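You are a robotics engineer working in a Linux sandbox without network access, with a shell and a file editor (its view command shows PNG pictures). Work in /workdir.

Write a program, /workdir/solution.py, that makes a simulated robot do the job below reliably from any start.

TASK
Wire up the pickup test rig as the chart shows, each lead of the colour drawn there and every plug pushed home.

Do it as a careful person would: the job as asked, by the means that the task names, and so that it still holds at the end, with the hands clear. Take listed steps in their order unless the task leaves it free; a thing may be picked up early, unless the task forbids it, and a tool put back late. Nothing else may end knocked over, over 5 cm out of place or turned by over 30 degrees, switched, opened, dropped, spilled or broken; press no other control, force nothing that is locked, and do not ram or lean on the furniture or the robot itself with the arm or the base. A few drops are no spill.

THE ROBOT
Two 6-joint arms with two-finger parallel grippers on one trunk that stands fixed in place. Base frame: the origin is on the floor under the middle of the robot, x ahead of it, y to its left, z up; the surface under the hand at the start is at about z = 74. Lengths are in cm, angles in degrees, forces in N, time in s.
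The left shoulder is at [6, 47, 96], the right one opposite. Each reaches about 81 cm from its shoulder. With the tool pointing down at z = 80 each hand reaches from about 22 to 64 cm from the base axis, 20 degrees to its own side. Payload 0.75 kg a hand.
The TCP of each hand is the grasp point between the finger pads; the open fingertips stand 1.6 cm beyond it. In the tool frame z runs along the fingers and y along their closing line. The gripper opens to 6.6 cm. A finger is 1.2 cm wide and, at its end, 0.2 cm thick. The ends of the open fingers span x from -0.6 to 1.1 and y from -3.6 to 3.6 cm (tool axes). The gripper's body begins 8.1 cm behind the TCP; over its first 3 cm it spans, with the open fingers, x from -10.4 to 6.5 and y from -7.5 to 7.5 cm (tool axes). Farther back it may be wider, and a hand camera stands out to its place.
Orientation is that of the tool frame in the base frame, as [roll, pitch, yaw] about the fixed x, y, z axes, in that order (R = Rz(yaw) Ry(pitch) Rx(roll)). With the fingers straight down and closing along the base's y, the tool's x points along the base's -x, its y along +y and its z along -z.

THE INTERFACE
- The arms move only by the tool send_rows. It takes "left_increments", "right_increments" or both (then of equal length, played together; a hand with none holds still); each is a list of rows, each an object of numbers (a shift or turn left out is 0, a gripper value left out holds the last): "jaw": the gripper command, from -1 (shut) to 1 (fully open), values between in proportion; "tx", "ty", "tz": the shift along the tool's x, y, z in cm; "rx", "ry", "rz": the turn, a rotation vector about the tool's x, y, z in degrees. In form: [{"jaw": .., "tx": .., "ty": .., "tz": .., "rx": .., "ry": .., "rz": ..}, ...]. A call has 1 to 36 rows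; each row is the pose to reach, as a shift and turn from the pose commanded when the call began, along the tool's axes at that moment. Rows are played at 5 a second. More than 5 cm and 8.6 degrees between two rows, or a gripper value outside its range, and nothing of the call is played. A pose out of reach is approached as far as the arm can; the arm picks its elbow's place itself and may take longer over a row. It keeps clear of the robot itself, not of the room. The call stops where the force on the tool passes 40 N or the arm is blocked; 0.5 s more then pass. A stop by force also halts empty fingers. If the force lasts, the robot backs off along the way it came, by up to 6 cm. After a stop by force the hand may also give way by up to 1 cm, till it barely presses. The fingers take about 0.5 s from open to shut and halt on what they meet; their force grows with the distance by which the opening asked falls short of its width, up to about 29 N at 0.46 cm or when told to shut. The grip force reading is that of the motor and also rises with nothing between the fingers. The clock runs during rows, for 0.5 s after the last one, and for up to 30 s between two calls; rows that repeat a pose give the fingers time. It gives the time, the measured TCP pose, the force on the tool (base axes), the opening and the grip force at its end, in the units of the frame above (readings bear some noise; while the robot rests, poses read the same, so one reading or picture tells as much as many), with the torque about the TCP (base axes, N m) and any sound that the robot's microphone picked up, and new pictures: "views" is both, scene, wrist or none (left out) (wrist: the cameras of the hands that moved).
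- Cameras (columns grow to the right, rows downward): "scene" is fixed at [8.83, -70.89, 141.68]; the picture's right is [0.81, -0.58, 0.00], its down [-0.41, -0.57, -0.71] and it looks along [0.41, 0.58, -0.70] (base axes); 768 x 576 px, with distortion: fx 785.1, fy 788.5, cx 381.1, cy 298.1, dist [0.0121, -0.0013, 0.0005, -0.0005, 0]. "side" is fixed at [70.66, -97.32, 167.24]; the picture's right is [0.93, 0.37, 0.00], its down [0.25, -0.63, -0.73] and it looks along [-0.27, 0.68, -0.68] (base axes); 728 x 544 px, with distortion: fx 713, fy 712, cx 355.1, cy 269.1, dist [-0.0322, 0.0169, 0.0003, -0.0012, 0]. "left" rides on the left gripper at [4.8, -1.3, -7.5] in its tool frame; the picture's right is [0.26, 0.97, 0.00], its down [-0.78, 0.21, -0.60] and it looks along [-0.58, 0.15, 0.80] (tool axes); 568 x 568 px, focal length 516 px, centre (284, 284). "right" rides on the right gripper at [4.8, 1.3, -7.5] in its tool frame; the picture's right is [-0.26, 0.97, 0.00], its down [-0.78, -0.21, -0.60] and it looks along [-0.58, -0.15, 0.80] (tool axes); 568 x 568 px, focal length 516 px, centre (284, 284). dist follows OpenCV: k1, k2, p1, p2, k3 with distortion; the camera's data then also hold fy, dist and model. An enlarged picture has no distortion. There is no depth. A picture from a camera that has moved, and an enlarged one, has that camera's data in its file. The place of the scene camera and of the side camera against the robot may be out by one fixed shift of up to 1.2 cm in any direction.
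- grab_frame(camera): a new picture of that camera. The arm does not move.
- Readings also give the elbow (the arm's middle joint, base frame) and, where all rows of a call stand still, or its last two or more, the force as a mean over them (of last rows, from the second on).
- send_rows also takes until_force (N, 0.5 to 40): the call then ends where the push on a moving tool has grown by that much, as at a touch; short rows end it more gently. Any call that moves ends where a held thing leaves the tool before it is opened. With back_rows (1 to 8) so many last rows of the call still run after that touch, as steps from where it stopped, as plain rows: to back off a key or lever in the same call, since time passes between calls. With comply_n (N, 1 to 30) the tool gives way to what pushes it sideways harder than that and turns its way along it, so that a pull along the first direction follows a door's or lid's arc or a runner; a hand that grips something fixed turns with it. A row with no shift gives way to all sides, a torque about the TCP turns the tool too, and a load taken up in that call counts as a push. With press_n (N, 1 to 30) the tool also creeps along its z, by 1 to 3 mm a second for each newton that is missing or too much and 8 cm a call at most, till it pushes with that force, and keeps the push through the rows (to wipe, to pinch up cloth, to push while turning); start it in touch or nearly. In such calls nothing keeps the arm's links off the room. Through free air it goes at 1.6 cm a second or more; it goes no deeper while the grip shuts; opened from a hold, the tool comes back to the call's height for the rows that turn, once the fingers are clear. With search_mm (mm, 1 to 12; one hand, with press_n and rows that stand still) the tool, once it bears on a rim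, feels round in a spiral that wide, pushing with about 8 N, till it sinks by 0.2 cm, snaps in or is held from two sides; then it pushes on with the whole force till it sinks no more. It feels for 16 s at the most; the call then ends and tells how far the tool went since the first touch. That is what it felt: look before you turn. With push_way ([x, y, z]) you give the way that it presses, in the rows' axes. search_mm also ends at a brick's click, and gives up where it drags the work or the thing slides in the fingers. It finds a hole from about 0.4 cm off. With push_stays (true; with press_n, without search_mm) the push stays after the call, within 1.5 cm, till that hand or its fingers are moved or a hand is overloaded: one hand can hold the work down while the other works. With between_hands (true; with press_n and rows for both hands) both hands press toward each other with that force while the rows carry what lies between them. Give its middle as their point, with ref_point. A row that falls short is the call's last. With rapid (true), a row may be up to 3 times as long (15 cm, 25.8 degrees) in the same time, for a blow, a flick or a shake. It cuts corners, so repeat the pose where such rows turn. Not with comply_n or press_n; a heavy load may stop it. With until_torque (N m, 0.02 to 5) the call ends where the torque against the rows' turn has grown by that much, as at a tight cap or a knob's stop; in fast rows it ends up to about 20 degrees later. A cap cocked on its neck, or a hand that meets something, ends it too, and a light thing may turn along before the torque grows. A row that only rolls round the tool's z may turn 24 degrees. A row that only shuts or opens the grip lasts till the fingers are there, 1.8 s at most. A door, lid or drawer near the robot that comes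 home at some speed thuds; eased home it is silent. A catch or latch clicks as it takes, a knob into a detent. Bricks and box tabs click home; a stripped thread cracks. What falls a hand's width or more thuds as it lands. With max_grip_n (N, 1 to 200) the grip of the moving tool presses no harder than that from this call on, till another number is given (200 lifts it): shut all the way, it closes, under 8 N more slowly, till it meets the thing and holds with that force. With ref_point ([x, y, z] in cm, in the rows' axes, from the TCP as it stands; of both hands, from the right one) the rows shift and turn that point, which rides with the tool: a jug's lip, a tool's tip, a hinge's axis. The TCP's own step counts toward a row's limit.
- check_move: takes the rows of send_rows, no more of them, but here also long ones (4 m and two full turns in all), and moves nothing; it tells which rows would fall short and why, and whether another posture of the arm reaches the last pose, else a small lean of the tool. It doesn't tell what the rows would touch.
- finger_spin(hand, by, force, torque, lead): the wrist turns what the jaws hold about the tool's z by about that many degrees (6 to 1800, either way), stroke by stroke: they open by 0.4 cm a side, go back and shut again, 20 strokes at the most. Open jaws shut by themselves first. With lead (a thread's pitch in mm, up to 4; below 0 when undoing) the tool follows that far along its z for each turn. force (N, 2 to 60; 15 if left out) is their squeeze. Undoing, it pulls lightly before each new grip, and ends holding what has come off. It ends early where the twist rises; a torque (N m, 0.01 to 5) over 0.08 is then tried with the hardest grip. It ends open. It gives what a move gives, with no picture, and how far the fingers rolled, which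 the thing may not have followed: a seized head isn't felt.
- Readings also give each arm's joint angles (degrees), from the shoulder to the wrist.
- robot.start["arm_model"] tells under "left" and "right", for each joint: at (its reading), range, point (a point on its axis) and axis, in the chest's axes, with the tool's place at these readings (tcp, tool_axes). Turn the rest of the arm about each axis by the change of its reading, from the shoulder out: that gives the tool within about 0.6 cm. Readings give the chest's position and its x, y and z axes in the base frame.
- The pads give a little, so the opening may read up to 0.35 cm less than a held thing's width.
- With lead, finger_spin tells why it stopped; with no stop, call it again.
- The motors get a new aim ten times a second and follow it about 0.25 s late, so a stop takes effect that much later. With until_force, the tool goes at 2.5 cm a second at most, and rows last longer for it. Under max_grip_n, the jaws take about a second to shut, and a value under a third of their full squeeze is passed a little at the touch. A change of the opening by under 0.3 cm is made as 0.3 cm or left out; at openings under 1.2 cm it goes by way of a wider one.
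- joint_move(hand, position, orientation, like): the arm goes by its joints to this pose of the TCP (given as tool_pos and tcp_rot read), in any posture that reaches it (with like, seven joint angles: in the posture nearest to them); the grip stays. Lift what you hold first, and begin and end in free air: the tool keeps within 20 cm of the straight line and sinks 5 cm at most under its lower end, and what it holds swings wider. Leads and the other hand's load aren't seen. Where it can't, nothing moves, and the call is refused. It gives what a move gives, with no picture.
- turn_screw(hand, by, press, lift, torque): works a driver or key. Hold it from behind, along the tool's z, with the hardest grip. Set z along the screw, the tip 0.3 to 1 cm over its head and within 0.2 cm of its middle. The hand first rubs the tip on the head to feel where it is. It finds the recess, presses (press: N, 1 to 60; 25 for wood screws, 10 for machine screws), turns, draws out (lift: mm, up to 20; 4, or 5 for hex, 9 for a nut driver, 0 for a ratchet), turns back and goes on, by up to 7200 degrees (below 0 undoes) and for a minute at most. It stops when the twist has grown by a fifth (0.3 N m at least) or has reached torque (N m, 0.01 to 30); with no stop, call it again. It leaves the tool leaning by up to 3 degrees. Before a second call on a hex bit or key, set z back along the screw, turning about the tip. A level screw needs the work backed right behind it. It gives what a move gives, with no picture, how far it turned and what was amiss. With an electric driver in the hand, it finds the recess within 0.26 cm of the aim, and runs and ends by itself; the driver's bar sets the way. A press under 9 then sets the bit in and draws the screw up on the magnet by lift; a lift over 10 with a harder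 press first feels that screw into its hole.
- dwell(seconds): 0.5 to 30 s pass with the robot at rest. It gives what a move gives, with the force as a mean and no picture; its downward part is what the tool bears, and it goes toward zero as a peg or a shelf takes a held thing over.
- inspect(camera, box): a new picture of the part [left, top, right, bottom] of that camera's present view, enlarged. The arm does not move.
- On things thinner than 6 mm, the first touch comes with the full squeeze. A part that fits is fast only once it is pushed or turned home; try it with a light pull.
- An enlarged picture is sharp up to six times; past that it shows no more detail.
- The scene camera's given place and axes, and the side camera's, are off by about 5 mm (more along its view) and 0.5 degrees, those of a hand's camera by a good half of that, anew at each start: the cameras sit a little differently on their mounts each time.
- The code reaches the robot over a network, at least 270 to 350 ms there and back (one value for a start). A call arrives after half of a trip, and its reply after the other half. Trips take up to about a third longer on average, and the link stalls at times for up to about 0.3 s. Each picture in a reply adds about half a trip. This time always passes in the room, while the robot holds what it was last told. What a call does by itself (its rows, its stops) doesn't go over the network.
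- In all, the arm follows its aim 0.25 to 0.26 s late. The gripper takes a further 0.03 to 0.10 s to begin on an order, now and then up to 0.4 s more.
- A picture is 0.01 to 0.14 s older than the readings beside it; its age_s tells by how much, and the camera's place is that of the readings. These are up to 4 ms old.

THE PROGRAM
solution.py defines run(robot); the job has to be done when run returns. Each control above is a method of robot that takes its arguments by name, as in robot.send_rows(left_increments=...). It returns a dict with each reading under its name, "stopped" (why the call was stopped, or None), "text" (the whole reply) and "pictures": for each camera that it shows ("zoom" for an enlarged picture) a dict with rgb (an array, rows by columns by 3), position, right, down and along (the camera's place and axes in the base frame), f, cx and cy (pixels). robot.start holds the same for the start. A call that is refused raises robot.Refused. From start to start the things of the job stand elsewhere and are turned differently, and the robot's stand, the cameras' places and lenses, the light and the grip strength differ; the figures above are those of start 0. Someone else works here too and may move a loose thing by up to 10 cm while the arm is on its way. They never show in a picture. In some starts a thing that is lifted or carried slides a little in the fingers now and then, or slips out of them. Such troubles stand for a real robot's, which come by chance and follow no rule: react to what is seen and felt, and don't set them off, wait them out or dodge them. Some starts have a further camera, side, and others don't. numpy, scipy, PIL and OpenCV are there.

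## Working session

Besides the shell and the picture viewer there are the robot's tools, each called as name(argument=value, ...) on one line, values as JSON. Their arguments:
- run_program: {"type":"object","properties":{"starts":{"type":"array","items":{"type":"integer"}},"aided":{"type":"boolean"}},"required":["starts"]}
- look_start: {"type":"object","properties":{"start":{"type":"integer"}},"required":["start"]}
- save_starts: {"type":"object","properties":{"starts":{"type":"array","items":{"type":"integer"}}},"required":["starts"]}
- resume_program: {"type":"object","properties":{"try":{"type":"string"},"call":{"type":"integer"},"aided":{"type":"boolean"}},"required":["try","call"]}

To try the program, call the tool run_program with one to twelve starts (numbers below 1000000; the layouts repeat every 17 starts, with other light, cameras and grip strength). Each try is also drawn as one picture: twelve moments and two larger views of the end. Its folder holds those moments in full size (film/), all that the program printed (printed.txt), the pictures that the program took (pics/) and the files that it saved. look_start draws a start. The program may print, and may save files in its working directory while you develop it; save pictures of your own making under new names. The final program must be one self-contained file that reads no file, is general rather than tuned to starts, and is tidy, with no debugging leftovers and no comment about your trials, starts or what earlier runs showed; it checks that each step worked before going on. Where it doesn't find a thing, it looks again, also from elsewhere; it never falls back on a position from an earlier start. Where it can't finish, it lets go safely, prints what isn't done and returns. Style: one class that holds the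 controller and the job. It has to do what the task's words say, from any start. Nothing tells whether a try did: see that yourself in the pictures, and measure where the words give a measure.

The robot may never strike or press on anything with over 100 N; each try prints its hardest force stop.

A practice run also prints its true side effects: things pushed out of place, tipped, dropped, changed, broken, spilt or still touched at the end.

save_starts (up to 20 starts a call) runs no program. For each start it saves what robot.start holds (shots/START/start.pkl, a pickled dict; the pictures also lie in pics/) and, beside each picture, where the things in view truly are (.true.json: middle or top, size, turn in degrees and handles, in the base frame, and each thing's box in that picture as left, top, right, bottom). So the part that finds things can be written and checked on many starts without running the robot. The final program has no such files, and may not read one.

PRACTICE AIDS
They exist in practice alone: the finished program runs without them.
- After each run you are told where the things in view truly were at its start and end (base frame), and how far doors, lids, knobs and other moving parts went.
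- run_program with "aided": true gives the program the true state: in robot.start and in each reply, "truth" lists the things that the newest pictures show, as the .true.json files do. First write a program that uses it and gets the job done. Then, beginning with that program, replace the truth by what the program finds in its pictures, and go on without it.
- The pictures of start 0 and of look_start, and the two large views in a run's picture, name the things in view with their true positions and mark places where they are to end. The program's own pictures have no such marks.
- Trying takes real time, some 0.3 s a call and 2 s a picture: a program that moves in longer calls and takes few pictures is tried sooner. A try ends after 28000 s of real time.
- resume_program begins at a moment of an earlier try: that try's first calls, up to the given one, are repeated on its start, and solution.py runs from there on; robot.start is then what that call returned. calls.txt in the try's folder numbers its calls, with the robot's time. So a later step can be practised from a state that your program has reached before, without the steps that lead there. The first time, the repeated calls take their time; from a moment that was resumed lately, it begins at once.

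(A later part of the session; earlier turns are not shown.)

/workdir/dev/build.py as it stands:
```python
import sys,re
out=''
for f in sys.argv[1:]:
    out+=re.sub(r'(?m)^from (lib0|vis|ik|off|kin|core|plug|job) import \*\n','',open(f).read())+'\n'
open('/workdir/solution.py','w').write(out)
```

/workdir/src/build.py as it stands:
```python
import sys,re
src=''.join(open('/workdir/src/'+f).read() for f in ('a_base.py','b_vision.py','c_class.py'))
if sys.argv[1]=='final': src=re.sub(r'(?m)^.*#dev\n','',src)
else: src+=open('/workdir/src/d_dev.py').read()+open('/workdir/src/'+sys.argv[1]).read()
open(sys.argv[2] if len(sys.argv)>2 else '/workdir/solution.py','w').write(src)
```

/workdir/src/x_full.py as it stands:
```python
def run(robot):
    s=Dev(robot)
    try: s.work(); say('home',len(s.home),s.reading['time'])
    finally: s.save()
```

```bash
cd /workdir; cat runs/055*/say.txt | cut -c1-250
```

```text
normal residual [0.05 -0.04 -0.36 0.04 0.32 0.01] t 13.3 [44.93 40.07 94.84]
normal residual [-0.11 0.02 -0. 0.05 -0.17 -0.01] t 15.5 [39.98 41.98 100.22]
   TEXT ['left hand out of reach, approached as far as the arm can: row 6 (row 6: the arm is stretched; short by 3.1 cm ']
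pper_width: 6.6
right_grip_force: 0.2
right_joint angles: [-26.4, -4.3, 0.0, 97.1, -0.3, 87.0, -26.7]
right_elbow: [9.29, -48.59, 126.41]
left joints allow a turn about the tool's z of: [180.0, -170.0]
chest position: [-0.01, 0.0, 96.0]
chest axes: [[1.0, 0.0, 0.0], [0.0, 1.0, 0.0], [0.0, 0.0, 1.0]]
before [60.76 41.9 101.19]
anchored residual [0.12 0.83 0.73 -0.01 -0.85 0.26] t 19.0 [60.69 41.93 101.89]
after residual [0.12 0.14 -0.38 0.05 0.2 -0.25] t 22.0 [44.99 40.26 94.9 ]
after residual [-0.12 -0.09 -0.09 -0.05 0.01 -0.09] t 24.1 [40.05 41.83 100. ]
limit residual [0.43 0.27 -0.29 -0.38 -0.16 2.62] t 30.3 [40.02 42.05 100.13]
after residual [0.15 0.09 -0.2 0.23 0.03 0. ] t 40.6 [44.57 40.29 95.16]
```

```bash
cd /workdir/src; python3 build.py x_full.py; python3 build.py final /tmp/final.py; python3 -m pyflakes /tmp/final.py 2>&1 | head
```

```text
python3.13: No module named pyflakes
```

run_program(starts=[121,122,123,125,126,127,128,129,130,131,132,135], aided=true)

```text
start 121: the program ran to its end; ended at 1856 s after 706 calls; force stops 0; side effects: none; picture: runs/056_start121/film.png
truly, at the start (base frame, cm): blue lead middle [68.8, 31.9, 74.3]; blue plug middle [71.7, 22.8, 74.6], turned 141.0 degrees; blue plug middle [67.7, 22.4, 74.6], turned 52.0 degrees; yellow lead middle [55.7, 32.6, 74.3]; yellow plug middle [56.8, 22.6, 74.6], turned 35.0 degrees; yellow plug middle [52.3, 24.2, 74.6], turned 132.0 degrees; red lead middle [48.3, 30.3, 74.3]; red plug middle [49.7, 21.4, 74.6], turned 144.0 degrees; red plug middle [45.6, 21.1, 74.6], turned 31.0 degrees; black lead middle [34.4, 31.6, 74.3]; black plug middle [37.0, 22.3, 74.6], turned 142.0 degrees; black plug middle [33.0, 22.1, 74.6], turned 123.0 degrees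; green lead middle [61.6, -37.1, 74.3]; green plug middle [62.3, -27.6, 74.6], turned 56.0 degrees; green plug middle [58.4, -28.2, 74.6], turned 144.0 degrees; black lead middle [50.8, -34.9, 74.3]
truly, at the end (base frame, cm): blue lead middle [57.7, 3.2, 86.8]; blue plug middle [51.1, 2.1, 79.3], turned 105.0 degrees; blue plug middle [61.7, 9.5, 79.3], turned 111.0 degrees; yellow lead middle [56.8, 0.9, 86.3]; yellow plug middle [61.7, -1.5, 79.3], turned -21.0 degrees; yellow plug middle [51.1, -2.7, 79.3], turned 107.0 degrees; red lead middle [45.7, 9.7, 87.8]; red plug middle [40.3, 11.9, 79.5], turned 99.0 degrees; red plug middle [51.1, 11.0, 79.5], turned 111.0 degrees; black lead middle [38.2, 5.3, 87.2]; black plug middle [40.3, 0.9, 79.3], turned 97.0 degrees; black plug middle [40.3, 7.1, 79.3], turned 101.0 degrees; green lead middle [57.1, -7.3, 87.1]; green plug middle [51.1, -7.5, 79.3], turned 72.0 degrees; green plug middle [61.7, -12.5, 79.3], turned 73.0 degrees; black lead middle [38.4, -8.2, 87.4]

start 122: the program ran to its end; ended at 1897 s after 724 calls; force stops 0; side effects: none; picture: runs/056_start122/film.png
truly, at the start (base frame, cm): blue lead middle [58.0, 44.0, 74.3]; blue plug middle [59.9, 34.7, 74.6], turned 135.0 degrees; blue plug middle [55.9, 34.7, 74.6], turned 46.0 degrees; yellow lead middle [50.4, 47.4, 74.3]; yellow plug middle [52.2, 38.1, 74.6], turned 112.0 degrees; yellow plug middle [48.2, 38.1, 74.6], turned 131.0 degrees; red lead middle [44.7, 44.2, 74.3]; red plug middle [44.2, 34.9, 74.6], turned 125.0 degrees; red plug middle [40.3, 36.0, 74.6], turned 121.0 degrees; black lead middle [35.3, 49.2, 74.3]; black plug middle [35.1, 39.7, 74.6], turned 125.0 degrees; black plug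 middle [31.2, 40.6, 74.6], turned 106.0 degrees; green lead middle [53.3, -20.3, 74.5]; green plug middle [58.6, -12.5, 74.6], turned -35.0 degrees; green plug middle [55.0, -10.9, 74.6], turned -30.0 degrees; black lead middle [52.5, -17.9, 74.4]
truly, at the end (base frame, cm): blue lead middle [52.4, 18.1, 86.8]; blue plug middle [46.1, 17.1, 79.3], turned 108.0 degrees; blue plug middle [56.7, 24.5, 79.3], turned 111.0 degrees; yellow lead middle [51.8, 9.8, 87.1]; yellow plug middle [46.1, 12.3, 79.3], turned 109.0 degrees; yellow plug middle [56.7, 13.5, 79.3], turned 110.0 degrees; red lead middle [40.7, 24.9, 87.9]; red plug middle [35.3, 27.0, 79.6], turned 110.0 degrees; red plug middle [46.1, 26.1, 79.5], turned 106.0 degrees; black lead middle [33.3, 21.9, 85.4]; black plug middle [35.3, 15.9, 79.3], turned 108.0 degrees; black plug middle [35.3, 22.1, 79.3], turned 20.0 degrees; green lead middle [52.2, 7.7, 87.0]; green plug middle [46.1, 7.5, 79.3], turned 84.0 degrees; green plug middle [56.7, 2.5, 79.3], turned 72.0 degrees; black lead middle [40.2, 3.1, 87.5]

start 123: the program ran to its end; ended at 1810 s after 699 calls; force stops 0; side effects: none; picture: runs/056_start123/film.png
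truly, at the start (base frame, cm): blue lead middle [54.0, 39.6, 74.3]; blue plug middle [55.3, 30.2, 74.6], turned 132.0 degrees; blue plug middle [51.3, 30.5, 74.6], turned 43.0 degrees; yellow lead middle [44.7, 37.1, 74.3]; yellow plug middle [47.8, 28.1, 74.6], turned 121.0 degrees; yellow plug middle [43.8, 27.6, 74.6], turned 130.0 degrees; red lead middle [34.9, 34.1, 74.3]; red plug middle [38.1, 25.3, 74.6], turned 148.0 degrees; red plug middle [34.1, 24.8, 74.6], turned 143.0 degrees; black lead middle [24.2, 33.9, 74.3]; black plug middle [27.6, 24.9, 74.6], turned 147.0 degrees; black plug middle [23.6, 24.3, 74.6], turned 128.0 degrees; green lead middle [52.7, -28.3, 74.3]; green plug middle [52.7, -18.8, 74.6], turned 60.0 degrees; green plug middle [48.8, -19.6, 74.6], turned 147.0 degrees; black lead middle [46.7, -28.5, 74.3]
truly, at the end (base frame, cm): blue lead middle [47.8, 8.1, 86.6]; blue plug middle [41.1, 7.1, 79.3], turned 104.0 degrees; blue plug middle [51.7, 14.5, 79.3], turned 107.0 degrees; yellow lead middle [46.8, -0.1, 87.1]; yellow plug middle [41.1, 2.3, 79.3], turned 104.0 degrees; yellow plug middle [51.7, 3.5, 79.3], turned 111.0 degrees; red lead middle [35.5, 14.5, 87.7]; red plug middle [30.3, 16.9, 79.5], turned 100.0 degrees; red plug middle [41.1, 16.0, 79.5], turned 104.0 degrees; black lead middle [28.7, 10.2, 87.6]; black plug middle [30.3, 5.9, 79.3], turned 86.0 degrees; black plug middle [30.3, 12.1, 79.3], turned 96.0 degrees; green lead middle [47.0, -2.9, 87.4]; green plug middle [41.1, -2.5, 79.3], turned 83.0 degrees; green plug middle [51.7, -7.5, 79.3], turned 71.0 degrees; black lead middle [28.4, -3.5, 87.2]

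start 125: the program ran to its end; ended at 1989 s after 793 calls; force stops 0; side effects: none; picture: runs/056_start125/film.png
truly, at the start (base frame, cm): blue lead middle [56.2, 42.2, 74.4]; blue plug middle [61.8, 34.6, 74.6], turned 34.0 degrees; blue plug middle [58.4, 32.8, 74.6], turned -14.0 degrees; yellow lead middle [51.8, 41.5, 74.4]; yellow plug middle [53.5, 32.1, 74.6], turned 30.0 degrees; yellow plug middle [49.5, 32.2, 74.6], turned 164.0 degrees; red lead middle [46.2, 39.9, 74.3]; red plug middle [45.6, 30.5, 74.6], turned 141.0 degrees; red plug middle [41.8, 31.8, 74.6], turned 136.0 degrees; black lead middle [30.7, 41.4, 74.3]; black plug middle [33.1, 32.2, 74.6], turned 141.0 degrees; black plug middle [29.1, 32.0, 74.6], turned 122.0 degrees; green lead middle [63.9, -24.5, 74.3]; green plug middle [61.1, -15.4, 74.6], turned 77.0 degrees; green plug middle [57.6, -17.4, 74.6], turned 165.0 degrees; black lead middle [51.1, -26.7, 74.3]
truly, at the end (base frame, cm): blue lead middle [52.3, 14.1, 87.5]; blue plug middle [46.1, 12.1, 79.3], turned 103.0 degrees; blue plug middle [56.7, 19.5, 79.3], turned -159.0 degrees; yellow lead middle [51.9, 4.9, 87.1]; yellow plug middle [46.1, 7.3, 79.3], turned 100.0 degrees; yellow plug middle [56.7, 8.5, 79.3], turned 107.0 degrees; red lead middle [40.6, 19.9, 87.9]; red plug middle [35.3, 21.9, 79.5], turned 107.0 degrees; red plug middle [46.1, 21.0, 79.5], turned 111.0 degrees; black lead middle [33.7, 15.2, 87.6]; black plug middle [35.3, 10.9, 79.3], turned 104.0 degrees; black plug middle [35.3, 17.1, 79.3], turned 109.0 degrees; green lead middle [52.0, 2.2, 87.4]; green plug middle [46.1, 2.5, 79.3], turned 81.0 degrees; green plug middle [56.7, -2.5, 79.3], turned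 72.0 degrees; black lead middle [33.3, 1.6, 87.2]

start 126: the program ran to its end; ended at 2197 s after 839 calls; force stops 1, the hardest at 40 N; side effects: tr amp lead is still touched; picture: runs/056_start126/film.png
truly, at the start (base frame, cm): blue lead middle [67.1, 43.4, 74.3]; blue plug middle [70.0, 34.3, 74.6], turned 142.0 degrees; blue plug middle [66.1, 33.9, 74.6], turned 53.0 degrees; yellow lead middle [54.4, 39.9, 74.3]; yellow plug middle [58.9, 31.5, 74.6], turned 150.0 degrees; yellow plug middle [55.0, 30.3, 74.6], turned 156.0 degrees; red lead middle [51.8, 42.2, 74.5]; red plug middle [50.7, 32.9, 74.6], turned -174.0 degrees; red plug middle [47.0, 34.4, 74.6], turned 159.0 degrees; black lead middle [35.5, 44.9, 74.3]; black plug middle [41.4, 37.4, 74.6], turned 164.0 degrees; black plug middle [37.8, 35.6, 74.6], turned 145.0 degrees; green lead middle [68.1, -22.8, 74.3]; green plug middle [67.9, -13.3, 74.6], turned 61.0 degrees; green plug middle [64.1, -14.2, 74.6], turned 148.0 degrees; black lead middle [61.4, -23.9, 74.3]
truly, at the end (base frame, cm): blue lead middle [57.5, 13.0, 86.7]; blue plug middle [51.1, 12.1, 79.3], turned 107.0 degrees; blue plug middle [61.7, 19.5, 79.3], turned 108.0 degrees; yellow lead middle [56.9, 4.8, 87.1]; yellow plug middle [51.1, 7.3, 79.3], turned 105.0 degrees; yellow plug middle [61.7, 8.5, 79.3], turned 109.0 degrees; red lead middle [51.8, 42.3, 74.3]; red plug middle [50.4, 33.1, 74.6], turned 124.0 degrees; red plug middle [47.0, 34.4, 74.6], turned 130.0 degrees; black lead middle [38.1, 7.4, 90.1]; black plug middle [36.8, 8.0, 79.5], turned -175.0 degrees; black plug middle [38.8, 5.7, 82.6], turned -177.0 degrees; green lead middle [57.0, 2.4, 87.2]; green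 plug middle [51.1, 2.5, 79.3], turned 74.0 degrees; green plug middle [61.7, -2.5, 79.3], turned 65.0 degrees; black lead middle [60.0, -24.5, 74.3]
green lead: stopped in row 1 (right hand): the force on the tool passed its limit at 40 N (the readings are from after the stop); the commanded pose is now the measured one
green lead: the plug has turned in the fingers
black lead: the plug does not go into volume out
black lead: the right hand does not have the plug
black lead: the plug hangs where it cannot be taken
black lead: the plug hangs where it cannot be taken
black lead: stopped in row 4 (right hand): the held thing left the tool; the commanded pose is now the measured one
black lead: stopped in row 12 (right hand): the held thing left the tool; the commanded pose is now the measured one

start 127: the program ran to its end; ended at 1943 s after 764 calls; force stops 0; side effects: none; picture: runs/056_start127/film.png
truly, at the start (base frame, cm): blue lead middle [56.1, 32.7, 74.3]; blue plug middle [56.0, 23.2, 74.6], turned 123.0 degrees; blue plug middle [52.1, 24.0, 74.6], turned 34.0 degrees; yellow lead middle [45.4, 34.1, 74.3]; yellow plug middle [47.1, 24.7, 74.6], turned 112.0 degrees; yellow plug middle [43.1, 24.8, 74.6], turned 121.0 degrees; red lead middle [36.0, 30.4, 74.3]; red plug middle [38.8, 21.6, 74.6], turned 145.0 degrees; red plug middle [34.8, 21.2, 74.6], turned 141.0 degrees; black lead middle [25.4, 33.2, 74.3]; black plug middle [28.8, 24.3, 74.6], turned 147.0 degrees; black plug middle [24.9, 23.7, 74.6], turned 128.0 degrees; green lead middle [58.6, -32.2, 74.3]; green plug middle [55.0, -23.4, 74.6], turned 82.0 degrees; green plug middle [51.7, -25.6, 74.6], turned 170.0 degrees; black lead middle [45.3, -33.5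, 74.3]
truly, at the end (base frame, cm): blue lead middle [47.5, 3.1, 86.8]; blue plug middle [41.1, 2.1, 79.3], turned 92.0 degrees; blue plug middle [51.7, 9.5, 79.3], turned 101.0 degrees; yellow lead middle [46.8, -5.3, 86.8]; yellow plug middle [41.1, -2.7, 79.3], turned 89.0 degrees; yellow plug middle [51.7, -1.5, 79.3], turned 100.0 degrees; red lead middle [35.5, 9.8, 87.9]; red plug middle [30.3, 11.9, 79.5], turned 98.0 degrees; red plug middle [41.1, 11.0, 79.5], turned 103.0 degrees; black lead middle [28.1, 5.9, 86.8]; black plug middle [30.3, 0.9, 79.3], turned 87.0 degrees; black plug middle [30.3, 7.1, 79.3], turned 91.0 degrees; green lead middle [47.0, -7.6, 87.3]; green plug middle [41.1, -7.5, 79.3], turned 79.0 degrees; green plug middle [51.7, -12.5, 79.3], turned 74.0 degrees; black lead middle [28.4, -8.4, 87.1]

start 128: the program ran to its end; ended at 1916 s after 734 calls; force stops 0; side effects: none; picture: runs/056_start128/film.png
truly, at the start (base frame, cm): blue lead middle [64.9, 30.2, 74.3]; blue plug middle [67.3, 21.0, 74.6], turned 138.0 degrees; blue plug middle [63.3, 20.8, 74.6], turned 50.0 degrees; yellow lead middle [58.0, 34.5, 74.3]; yellow plug middle [58.4, 24.9, 74.6], turned 105.0 degrees; yellow plug middle [54.4, 25.6, 74.6], turned 114.0 degrees; red lead middle [45.1, 33.1, 74.3]; red plug middle [48.3, 24.4, 74.6], turned 148.0 degrees; red plug middle [44.3, 23.8, 74.6], turned 144.0 degrees; black lead middle [34.6, 29.6, 74.3]; black plug middle [36.8, 20.2, 74.6], turned 139.0 degrees; black plug middle [32.8, 20.2, 74.6], turned 121.0 degrees; green lead middle [60.7, -39.7, 74.3]; green plug middle [59.9, -30.5, 74.6], turned 40.0 degrees; green plug middle [56.0, -31.3, 74.6], turned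 127.0 degrees; black lead middle [50.2, -33.8, 74.3]
truly, at the end (base frame, cm): blue lead middle [57.7, 3.2, 86.8]; blue plug middle [51.1, 2.1, 79.3], turned 104.0 degrees; blue plug middle [61.7, 9.5, 79.3], turned 110.0 degrees; yellow lead middle [56.7, -4.7, 87.4]; yellow plug middle [51.1, -2.7, 79.3], turned 102.0 degrees; yellow plug middle [61.7, -1.5, 79.3], turned 123.0 degrees; red lead middle [45.6, 9.6, 87.7]; red plug middle [40.3, 11.9, 79.5], turned 100.0 degrees; red plug middle [51.1, 11.1, 79.6], turned 105.0 degrees; black lead middle [38.4, 5.4, 87.3]; black plug middle [40.3, 0.9, 79.3], turned 91.0 degrees; black plug middle [40.3, 7.1, 79.3], turned 100.0 degrees; green lead middle [56.7, -8.2, 87.7]; green plug middle [51.1, -7.5, 79.3], turned 72.0 degrees; green plug middle [61.7, -12.5, 79.3], turned 73.0 degrees; black lead middle [39.0, -8.1, 87.7]

start 129: the program ran to its end; ended at 1929 s after 736 calls; force stops 0; side effects: none; picture: runs/056_start129/film.png
truly, at the start (base frame, cm): blue lead middle [64.9, 39.2, 74.3]; blue plug middle [63.0, 29.9, 74.6], turned -10.0 degrees; blue plug middle [61.8, 30.8, 74.6], turned 158.0 degrees; yellow lead middle [54.3, 35.3, 74.3]; yellow plug middle [52.4, 26.1, 74.6], turned 30.0 degrees; yellow plug middle [48.8, 27.4, 74.6], turned 20.0 degrees; red lead middle [44.0, 37.1, 74.3]; red plug middle [44.4, 27.8, 74.6], turned 130.0 degrees; red plug middle [40.4, 28.5, 74.6], turned 126.0 degrees; black lead middle [33.8, 38.3, 74.3]; black plug middle [33.8, 28.7, 74.6], turned 126.0 degrees; black plug middle [29.9, 29.6, 74.6], turned 107.0 degrees; green lead middle [57.4, -32.0, 74.3]; green plug middle [60.1, -22.8, 74.6], turned 44.0 degrees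; green plug middle [56.1, -22.5, 74.6], turned 131.0 degrees; black lead middle [47.7, -30.7, 74.3]
truly, at the end (base frame, cm): blue lead middle [52.4, 8.2, 86.9]; blue plug middle [46.1, 7.1, 79.3], turned 100.0 degrees; blue plug middle [56.7, 14.5, 79.3], turned 107.0 degrees; yellow lead middle [51.7, -0.2, 87.1]; yellow plug middle [46.1, 2.3, 79.3], turned 98.0 degrees; yellow plug middle [56.7, 3.5, 79.3], turned 107.0 degrees; red lead middle [40.7, 14.8, 87.8]; red plug middle [35.3, 16.9, 79.5], turned 109.0 degrees; red plug middle [46.1, 16.0, 79.5], turned 107.0 degrees; black lead middle [33.3, 10.4, 87.2]; black plug middle [35.3, 5.9, 79.3], turned 95.0 degrees; black plug middle [35.3, 12.1, 79.3], turned 100.0 degrees; green lead middle [51.9, -2.7, 87.3]; green plug middle [46.1, -2.5, 79.3], turned 79.0 degrees; green plug middle [56.7, -7.5, 79.3], turned 70.0 degrees; black lead middle [33.8, -3.2, 87.5]

start 130: the program ran to its end; ended at 1967 s after 750 calls; force stops 0; side effects: none; picture: runs/056_start130/film.png
truly, at the start (base frame, cm): blue lead middle [72.2, 29.6, 74.3]; blue plug middle [68.4, 20.8, 74.6], turned 101.0 degrees; blue plug middle [65.2, 23.1, 74.6], turned 12.0 degrees; yellow lead middle [56.2, 34.8, 74.3]; yellow plug middle [59.7, 25.9, 74.6], turned 124.0 degrees; yellow plug middle [55.8, 25.3, 74.6], turned 132.0 degrees; red lead middle [46.7, 33.2, 74.3]; red plug middle [51.3, 25.2, 74.6], turned 158.0 degrees; red plug middle [47.5, 23.9, 74.6], turned 154.0 degrees; black lead middle [39.2, 31.1, 74.3]; black plug middle [38.8, 21.6, 74.6], turned 124.0 degrees; black plug middle [34.9, 22.6, 74.6], turned 107.0 degrees; green lead middle [65.3, -37.2, 74.3]; green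 plug middle [62.7, -28.0, 74.6], turned 76.0 degrees; green plug middle [59.2, -29.9, 74.6], turned 163.0 degrees; black lead middle [53.2, -33.7, 74.3]
truly, at the end (base frame, cm): blue lead middle [57.5, 3.3, 86.9]; blue plug middle [51.1, 2.1, 79.3], turned 105.0 degrees; blue plug middle [61.7, 9.5, 79.3], turned 110.0 degrees; yellow lead middle [57.0, -4.0, 87.8]; yellow plug middle [51.1, -2.7, 79.3], turned 102.0 degrees; yellow plug middle [61.7, -1.5, 79.3], turned 128.0 degrees; red lead middle [45.7, 10.0, 87.9]; red plug middle [40.3, 11.9, 79.5], turned 103.0 degrees; red plug middle [51.1, 11.0, 79.5], turned 111.0 degrees; black lead middle [37.9, 5.4, 87.0]; black plug middle [40.3, 0.9, 79.3], turned 97.0 degrees; black plug middle [40.3, 7.1, 79.3], turned 100.0 degrees; green lead middle [57.1, -7.3, 87.1]; green plug middle [51.1, -7.5, 79.3], turned 77.0 degrees; green plug middle [61.7, -12.5, 79.3], turned 74.0 degrees; black lead middle [38.3, -8.9, 86.6]

start 131: the program ran to its end; ended at 1913 s after 750 calls; force stops 0; side effects: none; picture: runs/056_start131/film.png
truly, at the start (base frame, cm): blue lead middle [73.4, 41.3, 74.3]; blue plug middle [70.3, 32.3, 74.6], turned 105.0 degrees; blue plug middle [66.9, 34.4, 74.6], turned 16.0 degrees; yellow lead middle [61.4, 42.2, 74.3]; yellow plug middle [58.7, 33.1, 74.6], turned 86.0 degrees; yellow plug middle [55.2, 34.9, 74.6], turned 95.0 degrees; red lead middle [46.8, 44.3, 74.3]; red plug middle [50.2, 35.6, 74.6], turned 149.0 degrees; red plug middle [46.2, 35.1, 74.6], turned 145.0 degrees; black lead middle [35.1, 44.6, 74.3]; black plug middle [38.3, 35.6, 74.6], turned 146.0 degrees; black plug middle [34.3, 35.1, 74.6], turned 127.0 degrees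; green lead middle [59.3, -29.1, 74.3]; green plug middle [63.0, -20.3, 74.6], turned 37.0 degrees; green plug middle [59.1, -19.6, 74.6], turned 124.0 degrees; black lead middle [50.6, -24.2, 74.3]
truly, at the end (base frame, cm): blue lead middle [57.6, 13.1, 86.7]; blue plug middle [51.1, 12.1, 79.3], turned 105.0 degrees; blue plug middle [61.7, 19.5, 79.3], turned 108.0 degrees; yellow lead middle [56.7, 4.8, 87.0]; yellow plug middle [51.1, 7.3, 79.3], turned 106.0 degrees; yellow plug middle [61.7, 8.5, 79.3], turned 109.0 degrees; red lead middle [45.8, 19.5, 87.7]; red plug middle [40.3, 21.9, 79.5], turned 107.0 degrees; red plug middle [51.1, 21.0, 79.5], turned 109.0 degrees; black lead middle [38.9, 14.9, 87.8]; black plug middle [40.3, 10.9, 79.3], turned 103.0 degrees; black plug middle [40.3, 17.1, 79.3], turned 108.0 degrees; green lead middle [57.0, 2.4, 87.3]; green plug middle [51.1, 2.5, 79.3], turned 78.0 degrees; green plug middle [61.7, -2.5, 79.3], turned 71.0 degrees; black lead middle [38.4, 1.5, 87.1]

start 132: the program ran to its end; ended at 1820 s after 703 calls; force stops 0; side effects: none; picture: runs/056_start132/film.png
truly, at the start (base frame, cm): blue lead middle [62.6, 37.2, 74.3]; blue plug middle [62.2, 27.6, 74.6], turned 121.0 degrees; blue plug middle [58.3, 28.7, 74.6], turned 32.0 degrees; yellow lead middle [52.2, 34.5, 74.3]; yellow plug middle [54.4, 25.2, 74.6], turned 116.0 degrees; yellow plug middle [50.4, 25.1, 74.6], turned 124.0 degrees; red lead middle [40.9, 39.1, 74.3]; red plug middle [45.7, 31.2, 74.6], turned 152.0 degrees; red plug middle [41.9, 29.8, 74.6], turned 59.0 degrees; black lead middle [34.1, 37.4, 74.3]; black plug middle [34.6, 27.8, 74.6], turned 133.0 degrees; black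 plug middle [30.7, 28.5, 74.6], turned 128.0 degrees; green lead middle [55.0, -31.0, 74.3]; green plug middle [56.6, -21.6, 74.6], turned 50.0 degrees; green plug middle [52.6, -21.8, 74.6], turned 138.0 degrees; black lead middle [47.7, -30.0, 74.3]
truly, at the end (base frame, cm): blue lead middle [52.7, 8.1, 86.8]; blue plug middle [46.1, 7.1, 79.3], turned 100.0 degrees; blue plug middle [56.7, 14.5, 79.3], turned 107.0 degrees; yellow lead middle [51.8, -0.1, 87.1]; yellow plug middle [46.1, 2.3, 79.3], turned 97.0 degrees; yellow plug middle [56.7, 3.5, 79.3], turned 104.0 degrees; red lead middle [40.8, 14.7, 87.8]; red plug middle [35.3, 16.9, 79.5], turned 112.0 degrees; red plug middle [46.1, 16.0, 79.5], turned 106.0 degrees; black lead middle [33.6, 10.3, 87.4]; black plug middle [35.3, 5.9, 79.3], turned 91.0 degrees; black plug middle [35.3, 12.1, 79.3], turned 105.0 degrees; green lead middle [52.0, -2.8, 87.4]; green plug middle [46.1, -2.5, 79.3], turned 80.0 degrees; green plug middle [56.7, -7.5, 79.3], turned 70.0 degrees; black lead middle [33.7, -3.6, 87.1]

start 135: the program ran to its end; ended at 1962 s after 729 calls; force stops 0; side effects: none; picture: runs/056_start135/film.png
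truly, at the start (base frame, cm): blue lead middle [63.9, 37.6, 74.3]; blue plug middle [63.1, 28.1, 74.6], turned 119.0 degrees; blue plug middle [59.3, 29.2, 74.6], turned 30.0 degrees; yellow lead middle [52.7, 35.7, 74.3]; yellow plug middle [54.4, 26.3, 74.6], turned 113.0 degrees; yellow plug middle [50.4, 26.4, 74.6], turned 122.0 degrees; red lead middle [44.6, 35.5, 74.3]; red plug middle [46.1, 26.3, 74.6], turned 137.0 degrees; red plug middle [42.1, 26.5, 74.6], turned 133.0 degrees; black lead middle [31.0, 39.2, 74.3]; black plug middle [34.3, 30.2, 74.6], turned 147.0 degrees; black plug middle [30.3, 29.6, 74.6], turned 128.0 degrees; green lead middle [51.8, -35.8, 75.3]; green plug middle [56.5, -27.6, 74.6], turned -178.0 degrees; green plug middle [53.1, -27.3, 74.7], turned 83.0 degrees; black lead middle [44.7, -29.3, 74.3]
truly, at the end (base frame, cm): blue lead middle [52.5, 8.3, 87.0]; blue plug middle [46.1, 7.1, 79.3], turned 104.0 degrees; blue plug middle [56.7, 14.5, 79.3], turned 112.0 degrees; yellow lead middle [51.7, 0.6, 87.6]; yellow plug middle [46.1, 2.3, 79.3], turned 101.0 degrees; yellow plug middle [56.7, 3.5, 79.3], turned 108.0 degrees; red lead middle [40.6, 14.9, 87.9]; red plug middle [35.3, 16.9, 79.5], turned 108.0 degrees; red plug middle [46.1, 16.0, 79.6], turned 111.0 degrees; black lead middle [33.5, 10.3, 87.4]; black plug middle [35.3, 5.9, 79.3], turned 95.0 degrees; black plug middle [35.3, 12.1, 79.3], turned 99.0 degrees; green lead middle [50.9, -3.4, 85.9]; green plug middle [56.7, -7.5, 79.3], turned -105.0 degrees; green plug middle [46.1, -2.5, 79.3], turned 83.0 degrees; black lead middle [33.2, -3.6, 86.9]
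```

```bash
cd /workdir; for d in runs/056*; do echo $d $(tail -1 $d/say.txt) fails=$(grep -c ^FAIL $d/say.txt) noentry=$(grep -c "NO ENTRY" $d/say.txt) shallow=$(grep -c SHALLOW $d/say.txt) sleeve=$(grep -c sleeve $d/say.txt) $(grep "^check" $d/say.txt); done; awk '/colour=.green/{f=1} f' runs/056_start126/say.txt | grep -v "press\|shift\|slip 0.0 \|^   slip 0.0$" | cut -c1-175 | sed -n 1,140p
```

```text
runs/056_start121 home 14 1855.9 fails=0 noentry=0 shallow=0 sleeve=0 check 0 []
runs/056_start122 home 14 1896.8 fails=0 noentry=0 shallow=0 sleeve=0 check 0 []
runs/056_start123 home 14 1809.6 fails=0 noentry=0 shallow=0 sleeve=0 check 0 []
runs/056_start125 home 14 1988.6 fails=0 noentry=0 shallow=0 sleeve=0 check 0 []
runs/056_start126 home 9 2196.3 fails=8 noentry=4 shallow=1 sleeve=0
runs/056_start127 home 14 1942.7 fails=0 noentry=0 shallow=0 sleeve=0 check 0 []
runs/056_start128 home 14 1915.5 fails=0 noentry=0 shallow=0 sleeve=1 check 0 []
runs/056_start129 home 14 1928.5 fails=0 noentry=0 shallow=0 sleeve=0 check 0 []
runs/056_start130 home 14 1966.6 fails=0 noentry=0 shallow=0 sleeve=0 check 0 []
runs/056_start131 home 14 1912.4 fails=0 noentry=0 shallow=0 sleeve=0 check 0 []
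runs/056_start132 home 14 1820.0 fails=0 noentry=0 shallow=0 sleeve=0 check 0 []
runs/056_start135 home 14 1962.2 fails=0 noentry=0 shallow=0 sleeve=0 check 0 []
== namespace(colour='green', sockets=('bridge pickup', 'selector bridge'), side='right', worker='right', helper='left', carried=False, tried=[]) t 590.5
 step green [] [] None None call 213 t 590.5
  table views [89, 90, 91]
  found [([64.71, -14.22, 74.6 ], [-0.23, 0.97, 0. ], 0.64), ([68.58, -13.31, 74.6 ], [-0.22, 0.97, 0. ], 0.63)]
  option -4.7 [64.71 -14.22 74.6 ] right
  pick view 92 [([-0.03, 0.12, 0. ], 0.62)]
  pick view 93 [([0.03, 0.01, 0. ], 0.63), ([0.55, -1.54, 0. ], 0.42)]
   TEXT ['stopped in row 1 (right hand): the force on the tool passed its limit at 40 N (the readings are from after the']
FAIL stopped in row 1 (right hand): the force on the tool passed its limit at 40 N (the readings are from after the stop); the commanded pose is now the measured one call 224 
  shot 3
 step green [] [] None None call 235 t 656.9
  table views [94, 95, 96]
  found [([68.59, -12.95, 74.6 ], [-0.14, 0.99, 0. ], 0.62), ([64.38, -13.52, 74.6 ], [-0.05, 1., 0. ], 0.62)]
  table views [97, 98, 99]
  found [([68.58, -12.95, 74.6 ], [-0.16, 0.99, 0. ], 0.62), ([64.38, -13.52, 74.6 ], [-0.07, 1., 0. ], 0.62)]
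  rig views [100, 101, 102, 103, 104, 105, 106, 107]
  found [([64.54, -13.46, 74.44], [-0.1, 0.99, 0.06], 0.65), ([63.68, -12.66, 75.37], [0.62, 0.31, -0.72], 0.64), ([68.03, -12.21, 75.09], [0.66, 0.13, -0.74], 0.61), ([67.48,
  table views [108, 109, 110]
  found []
  table views [111, 112, 113]
  found []
  option -2.3 [64.38 -13.52 74.6 ] right
  pick view 114 [([-0.04, 0.21, 0. ], 0.61)]
  pick view 115 [([0., -0.07, 0. ], 0.62)]
  closed 1.08 opening 3.37 at [0.48 -0.2 0.08] tilt 49.87
 step green [] [] plug None call 273 t 818.9
  hanging [116, 117] [([0.88, 0.78, -0.99], [-0.02, 0.11, -0.99], 0.76)]
  hanging [118, 119] [([-0.04, 0.02, 0.03], [-0.03, 0.12, -0.99], 0.75)]
  pinch [49.11 -3.65 105.41] kink 0.0 azimuth -70 [-0.49 -0.94 6.37]
 step green [] [] plug cord call 283 t 870.8
  approach bridge pickup 63.53 50.56
  carried [-0.11 0.15 0.53] [[-1.9, -1.5, 2.0], [0.5, -1.1, 2.4]]
  in hand 124 [0.67 -0.06 1.78] was [0.08 -0. 1.28] tilt 52.02 49.87 0.73
  ref 125 stroke err [0.21 0.02 -0.16] hole [0.65 0.01 -0.01] seen [0.53 0.06 0. ]
  try [0. 0.] got [-0.07 -0.02 -0.39]
   TEXT ['heard: snap']
  corner 1.13
 step green ['bridge pickup'] [] None cord call 305 t 922.3
  hanging [130, 131] [([-0.51, 0.25, 0.05], [-0.05, 0.1, -0.99], 0.76)]
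  take -25 1.08 132
   slide 0.7 moved [-0.02 -0.11 0.43] slip 0.05 1.18 3.8 135
   slide 0.89 moved [0.01 -0.15 0.63] slip 0.22 1.18 2.9 136
   slide 1.09 moved [0.01 -0.21 0.75] slip 0.26 1.18 2.6 137
   slide 1.29 moved [-0.02 -0.18 1.13] slip 0.60 1.18 3.0 138
  seated 1.08 0.60 139
 step green ['bridge pickup'] [] plug None call 331 t 970.0
  approach selector bridge 72.46 50.83
  carried [0.05 -0.29 -0.84] [[8.3, 6.2, 0.2]]
  in hand 142 [0.05 0.01 1.16] was [0.2 0. 1.29] tilt 46.74 50.08 0.62
  ref 143 stroke err [0.3 0.13 0.02] hole [0.04 -0.02 0.17] seen [0.29 0.03 0. ]
   slip 0.05
  try [0. 0.] got [0.02 -0.03 -0.03]
   slip 0.03 144
  try [-0.04 -0. ] got [0. -0.09 -0.09]
   slip 0.11 145
  NO ENTRY
  in hand 148 [0.02 0.04 1.12] was [0.05 0.01 1.16] tilt 68.17 46.74 0.55
  in hand 151 [-0.05 0.04 1.08] was [0.05 0.01 1.16] tilt 75.36 46.74 0.57
  in hand 154 [-0.04 0.03 1.08] was [0.05 0.01 1.16] tilt 75.11 46.74 0.59
FAIL the plug has turned in the fingers call 357 [2.94, 1.08]
  shot 4
 step green ['bridge pickup'] [] plug None call 363 t 1045.4
  pinch [56.03 -0.94 97.73] kink 0.0 azimuth -70 [0.75 0.16 5.68]
  shot 5
 step green ['bridge pickup'] [] None cord call 375 t 1073.4
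  hanging [159, 160] [([0.33, 0.48, -0.03], [-0.12, 0.11, -0.99], 0.77)]
  take -15 1.08 161
   slide 0.7 moved [-0.05 -0.01 0.14] slip 0.01 1.18 3.7 164
   slide 0.89 moved [-0.02 -0.1 0.24] slip 0.03 1.18 3.6 165
   slide 1.09 moved [0.06 -0.12 0.54] slip 0.28 1.18 3.0 166
   slide 1.29 moved [0.05 -0.2 0.66] slip 0.30 1.18 2.3 167
   slide 1.49 moved [0.11 -0.16 0.98] slip 0.56 1.18 2.9 168
  seated 1.08 0.56 169
 step green ['bridge pickup'] [] plug None call 406 t 1135.2
  approach selector bridge 72.46 50.83
  carried [0.04 -0.23 0.15] [[1.4, 0.6, 0.8]]
  in hand 172 [-0.2 0.05 0.91] was [-0.01 0. 1.07] tilt 48.86 49.55 0.61
  ref 173 stroke err [0.05 -0.03 0.05] hole [-0.07 -0.03 0.2 ] seen [0.32 0.01 0. ]
   slip 0.01
  try [0. 0.] got [-0.04 -0. -0.39]
   TEXT ['heard: snap']
  corner 0.18
  shot 6
== namespace(colour='black', sockets=('tone out', 'amp in'), side='left', worker='left', helper='right', carried=False, tried=[]) t 1180.3
 step black [] [] None None call 427 t 1180.3
  table views [177, 178, 179]
  found [([38.31, 36.21, 74.6 ], [0.42, -0.91, 0. ], 0.73), ([41.94, 37.95, 74.6 ], [0.44, -0.9, 0. ], 0.72)]
  option -10.8 [41.94 37.95 74.6 ] left
  pick view 180 [([-0.05, -0.1, 0. ], 0.68)]
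  pick view 181 [([0.06, 0.02, 0. ], 0.68)]
  closed 1.08 opening 3.4 at [0.46 0.19 -0.09] tilt 51.16
 step black [] [] plug None call 439 t 1225.9
  hanging [182, 183] [([0.53, 1.47, 0.07], [-0.1, -0., -0.99], 0.75)]
  hanging [184, 185] [([-0.03, -0.06, 0. ], [-0.11, 0.01, -0.99], 0.78)]
  pinch [49.89 4.44 106.52] kink 0.0 azimuth 70 [0.63 -0.47 6.44]
 step black [] [] plug cord call 450 t 1277.2
  approach tone out -80.61 50.29
  carried [0.07 -0.04 0. ] [[0.3, 0.6, 2.2], [-0.1, -0.1, 2.6]]
  in hand 190 [0.3 0.03 1.21] was [0.35 -0. 1.25] tilt 51.93 51.16 0.75
  ref 191 stroke err [0.12 -0.05 -0.18] hole [0.1 -0.07 -0.03] seen [0.03 -0.06 0. ]
  try [0. 0.] got [-0.03 0.05 -0.35]
   TEXT ['heard: snap']
  corner 0.73
 step black ['tone out'] [] None cord call 470 t 1322.5
  hanging [196, 197] [([0.36, 0.15, 0.17], [0.05, 0.01, -1. ], 0.73)]
  take -30 1.08 198
   slide 0.5 moved [-0.1 -0.03 0.25] slip 0.03 1.18 3.3 200
   slide 0.7 moved [-0.13 -0.08 0.44] slip 0.05 1.18 3.2 201
   slide 0.89 moved [-0.18 0.13 0.53] slip 0.05 1.18 3.5 202
   slide 1.09 moved [-0.16 -0.03 0.83] slip 0.23 1.18 3.8 203
   slide 1.29 moved [-0.16 -0.09 1.19] slip 0.57 1.18 2.7 204
  seated 1.08 0.57 205
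 step black ['tone out'] [] plug None call 496 t 1371.3
  approach amp in -70.18 50.80
  carried [-0.34 0.21 -0.09] [[0.7, 0.9, 2.0]]
  in hand 208 [0.46 0.03 1.36] was [0.23 -0. 1.17] tilt 46.55 49.90 0.65
  ref 209 stroke err [0.2 0.1 -0.14] hole [0.04 -0.06 0.01] seen [0.03 -0.05 0. ]
   slip 0.01
  try [0. 0.] got [-0. 0.01 -0.31]
   TEXT ['heard: snap']
  corner 0.92
  shot 7
== namespace(colour='black', sockets=('tone in', 'volume out'), side='right', worker='right', helper='left', carried=False, tried=[]) t 1420.0
 step black [] [] None None call 518 t 1420.0
  table views [214, 215, 216]
  found [([36.79, -15.23, 74.6 ], [-0.56, 0.83, 0. ], 0.72), ([54.73, -17.39, 74.6 ], [-0.44, 0.9, 0. ], 0.72), ([40.03, -12.89, 74.6 ], [-0.58, 0.82, 0. ], 0.71), ([57.93, -1
  option -10.7 [40.03 -12.89 74.6 ] right
  pick view 217 [([-0.04, 0., 0. ], 0.68)]
  pick view 218 [([0., -0.08, 0. ], 0.68)]
  closed 1.08 opening 3.4 at [0.28 0.07 -0.03] tilt 49.56
 step black [] [] plug None call 530 t 1465.9
  hanging [219, 220] [([0.15, -1.07, 0.84], [-0.11, -0.04, -0.99], 0.73)]
  hanging [221, 222] [([-0.01, 0.06, 0.05], [-0.1, -0.05, -0.99], 0.77)]
  pinch [49.52 -3.92 107.33] kink 0.0 azimuth -70 [0.63 0.58 6.44]
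 step black [] [] plug cord call 540 t 1503.3
  approach tone in 81.82 50.16
  carried [0.14 0.12 0.33] [[-0.5, -0.5, 2.0], [0.9, -0.1, 2.2]]
  in hand 227 [0.5 -0.04 1.57] was [0.22 -0. 1.33] tilt 51.28 49.56 0.71
  ref 228 stroke err [0.04 -0.08 -0.22] hole [0.46 0.01 -0.07] seen [0.31 0.01 0. ]
  try [0. 0.] got [-0.01 -0.02 -0.32]
```

```bash
cd /workdir; awk '/step black \[.tone in/{f=1} f' runs/056_start126/say.txt | grep -v "shift\|slip 0.0 \|^   slip 0.0$" | cut -c1-175; grep -h "^tips" runs/056_start126/say.txt runs/056_start131/say.txt runs/054_start109/say.txt runs/054_start58/say.txt | cut -c1-200
```

```text
 step black ['tone in'] [] None cord call 562 t 1554.5
  hanging [233, 234] [([0.45, -1.11, 0.64], [-0.01, -0.05, -1. ], 0.72)]
  take -20 0.99 235
  take -20 0.0 236
  take -20 1.21 237
  take 20 1.21 238
  take 0 1.24 239
  take -20 1.15 240
   slide 0.5 moved [-0.01 -0.09 -0.02] slip 0.03 1.27 3.5 242
   slide 0.7 moved [-0.03 -0.06 0.16] slip 0.01 1.27 3.3 243
   slide 0.89 moved [-0.05 0.08 0.72] slip 0.39 1.24 2.2 244
   slide 1.09 moved [-0.09 0.02 0.63] slip 0.39 1.24 1.7 245
   slide 1.29 moved [-0.04 -0. 0.8 ] slip 0.52 1.24 1.8 246
   slide 1.49 moved [-0.07 -0.01 0.97] slip 0.73 1.21 1.3 247
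  seated 1.08 0.73 248
 step black ['tone in'] [] plug None call 628 t 1666.5
  approach volume out 78.52 50.23
  carried [-0.05 -0.19 0.06] [[0.5, 0.1, 2.2]]
  in hand 251 [0.06 0.06 1.04] was [-0.1 0. 0.89] tilt 43.59 49.68 0.58
  ref 252 stroke err [0.39 -0.21 0.12] hole [-0.12 -0.04 0.27] seen [0.26 0.01 0. ]
   slip 0.05
  try [0. 0.] got [0.07 -0.03 -0.06]
   slip 0.03 253
  try [-0.04 -0. ] got [-0.14 -0.04 -0.15]
   press 5.0 tilt 42.12 [0.2 -0.04 -0.1 ] F [-2.69 1.1 7. ] 1.05
   slip 0.07 254
  NO ENTRY
  in hand 257 [-0. 0.14 0.98] was [0.06 0.06 1.04] tilt 63.13 43.59 0.59
  in hand 260 [0.01 0.1 0.99] was [0.06 0.06 1.04] tilt 62.79 43.59 0.57
  in hand 263 [0.11 0.08 1.04] was [0.01 0.1 0.99] tilt 58.51 62.79 0.54
  ref 264 stroke err [0.11 0.14 -0.14] hole [0.32 -0.02 0.01] seen [0.43 -0.04 0. ]
  try [0. 0.] got [-0.04 0. -0.24]
   press 6.0 tilt 59.18 [-0.02 0.03 -0.28] F [-4.2 0.93 9.3 ] 1.05
   press 9.0 tilt 60.60 [0.08 0.05 -0.38] F [-2.56 1.05 11.8 ] 1.05
   press 9.0 tilt 63.46 [-0.07 0.06 -0.45] F [-4.52 0.3 12.2 ] 1.05
   press 9.0 tilt 57.03 [0.02 0.04 -0.45] F [-4.58 1.44 12. ] 1.05
   press 11.0 tilt 60.60 [0.09 0.07 -0.47] F [-2.3 1.24 14.9 ] 1.05
  SHALLOW
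   press -3.0 tilt 57.03 [0.12 -0.13 0.34] F [6.41 -3.47 0.4 ] 1.08
   press -6.0 tilt 57.03 [0.29 -0.22 1.25] F [4.16 -3.36 -0.9 ] 1.08
  in hand 274 [-0.01 0.01 0.97] was [0.11 0.08 1.04] tilt 58.94 58.51 0.55
  ref 275 stroke err [-0.05 -0.09 -0.27] hole [0.78 -0.01 -0.12] seen [0.33 -0.04 0. ]
  try [0. 0.] got [0.11 0.11 0.02]
   slip 0.64 276
  NO ENTRY
  in hand 279 [-0.03 0.01 0.95] was [-0.01 0.01 0.97] tilt 59.53 58.94 0.54
  ref 280 stroke err [-0.08 -0.03 -0.25] hole [0.76 -0.01 -0.1 ] seen [0.44 -0.04 0. ]
  try [0. 0.] got [0.09 0.14 0.01]
   slip 0.66 281
  NO ENTRY
FAIL the plug does not go into volume out call 689 [2.98, 1.08]
  shot 8
 step black ['tone in'] [] plug None call 695 t 1822.8
  pinch [48.17 10.87 96.27] kink 0.0 azimuth -70 [-0.4 3.63 4.55]
   TEXT ['heard: pop']
  shot 9
 step black ['tone in'] [] None cord call 708 t 1849.7
   TEXT ["right hand out of reach, approached as far as the arm can: row 3 (row 3: the arm can't take that pose from thi"]
  hanging [286, 287] [([2.22, 3.21, -4.8 ], [-0.14, -0.47, -0.87], 0.65), ([-0.24, 2.79, 3.56], [0.37, -0.18, -0.91], 0.59), ([-0.55, 1.75, 3.54], [0.46, 0.19, -0.87], 0.58), 
   TEXT ['heard: pop']
  hanging [289, 290] []
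  hanging [291, 292] [([-2.12, -6.87, -5.1 ], [0.74, 0.54, -0.4 ], 0.61), ([-1.96, -4.5, 1.83], [-0.31, 0.31, -0.9 ], 0.6), ([-1.91, -4.68, 3.53], [0.13, -0.01, -0.99], 0.56),
  hanging [293, 294] [([-0.16, 4.12, -1.23], [-0.21, 0.55, -0.81], 0.65), ([-0.35, 3.84, -2.83], [-0.35, -0.86, -0.38], 0.65), ([-0.4, 3.09, -0.48], [-0.21, -0.96, -0.17], 0.5
  take -30 0.0 295
  take -30 0.0 296
  take -30 0.0 297
  take -30 0.37 298
  take -30 0.31 299
  take -30 0.28 300
FAIL the right hand does not have the plug call 762 [0.15, 0.28]
  shot 10
 step black ['tone in'] [] None cord call 769 t 2006.5
  hanging [303, 304] [([0.96, 2.44, -3.6 ], [0.02, -0.35, -0.94], 0.63), ([-0.3, 1.39, -2.82], [-0.55, -0.83, -0.08], 0.57)]
  hanging [306, 307] [([0.55, -1.5, -0.12], [0.01, 0.03, -1. ], 0.72), ([1.12, 0.29, -2.08], [0.22, 0.28, -0.94], 0.7), ([-0.55, -0.92, -1.47], [-0.07, 0.3, -0.95], 0.67), ([-
FAIL the plug hangs where it cannot be taken call 777 [0.15, 6.6]
  shot 11
 step black ['tone in'] [] None cord call 784 t 2068.3
  hanging [310, 311] [([0.52, -1.45, -0.64], [0.05, 0.14, -0.99], 0.76), ([-0.48, -0.57, -2.52], [0.16, 0.28, -0.95], 0.73), ([0.95, -0.32, -0.96], [0.02, 0.13, -0.99], 0.67),
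FAIL the plug hangs where it cannot be taken call 788 [0.15, 6.6]
  shot 12
 step black ['tone in'] [] None cord call 795 t 2106.8
  hanging [314, 315] [([-0.49, -0.64, -2.27], [0.15, 0.26, -0.95], 0.75), ([0.63, -1.29, -0.43], [-0.02, 0.04, -1. ], 0.75), ([0.93, -0.24, -1.97], [0.15, 0.04, -0.99], 0.65),
  take -15 1.08 316
   slide 0.5 moved [-0.22 -0.15 0.05] slip 0.13 1.21 2.9 318
   slide 0.7 moved [-0.22 -0.19 0.16] slip 0.07 1.21 3.6 319
   slide 0.89 moved [-0.04 -0.15 0.59] slip 0.13 1.21 2.6 320
   slide 1.09 moved [-0.2 -0.14 0.65] slip 0.07 1.18 2.4 321
   slide 1.29 moved [-0.17 -0.25 0.93] slip 0.11 1.18 1.9 322
   TEXT ['stopped in row 4 (right hand): the held thing left the tool; the commanded pose is now the measured one']
FAIL stopped in row 4 (right hand): the held thing left the tool; the commanded pose is now the measured one call 821 [0.15, 0.9]
  shot 13
 step black ['tone in'] [] plug cord call 823 t 2159.4
  approach volume out 78.52 50.23
  carried [-0.43 0.3 0.12] [[-4.3, -1.6, 2.9], [1.7, -1.3, 0.4]]
  in hand 327 [-0.26 -0.23 0.84] was [0.61 -0. 1.56] tilt 21.16 49.78 0.38
  in hand 330 [-0.29 -0.21 0.8 ] was [0.61 -0. 1.56] tilt 54.50 49.78 0.42
   TEXT ['stopped in row 12 (right hand): the held thing left the tool; the commanded pose is now the measured one']
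FAIL stopped in row 12 (right hand): the held thing left the tool; the commanded pose is now the measured one call 838 [0.15, 0.0]
  shot 14
CAPPED
home 9 2196.3
tips left [-0.04 0.03 -0.05] errors [0.17 0.01 -0. -1.43 1.98 2.49 -0.04 0.03 -0.01 0.15 -0.15 1.11 -0.03 -0.03 -0.29 0.97 -2.4 -0.18]
tips right [0.03 -0.05 0.24] errors [-0.14 -0.01 -0.89 1. -3.56 -3.91 -0.06 -0.04 -0.06 -0.12 0.09 0.3 -0.1 0.4 -0.23 -1.1 -2.45 -0.18]
tips left [-0.01 0.06 -0.05] errors [0.16 0.05 -0.12 -1.55 0.72 0.44 0.27 0.06 0.03 0.14 0.09 -0.05 0.08 0.12 -0.3 -0.19 -0.18 -0.2 ]
tips right [0.07 0. 0.22] errors [-0.02 0.01 0.04 0.14 1.77 -2.1 -0.08 0.04 -0. 0.11 0.01 -0.68 -0.28 -0.16 -0.01 0.7 0.21 -0.01]
tips left [-0.03 -0.05 -0.06] errors [0.08 -0.06 -0.06 -1.38 1.98 2.21 -0.15 0.21 0.16 -0.18 -0.26 -0.43 0.09 0.21 -0.17 -0.14 0.27 -0.29]
tips right [-0.07 0.03 0.09] errors [-0.03 0.19 -1.07 1.03 -3.39 -3.76 -0.03 -0.25 -0.22 -0.14 0.07 -0.09 -0.04 0.47 -0.15 -2.07 -0.1 -0.23]
tips left [-0.04 -0.01 -0.09] errors [0.16 0.04 -0.11 -1.36 1.94 2.56 0.06 0.12 0.08 -0.07 0.09 -0.26 0.04 0.19 -0.32 1.05 -1.23 -0.26]
tips right [-0.02 0. 0.16] errors [-0.06 -0.08 -0.89 1.05 -3.45 -3.82 0.04 -0.16 -0.18 0.36 -0.18 -0.64 -0.23 0.49 -0.09 -0.85 -1.52 -0.36]
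```

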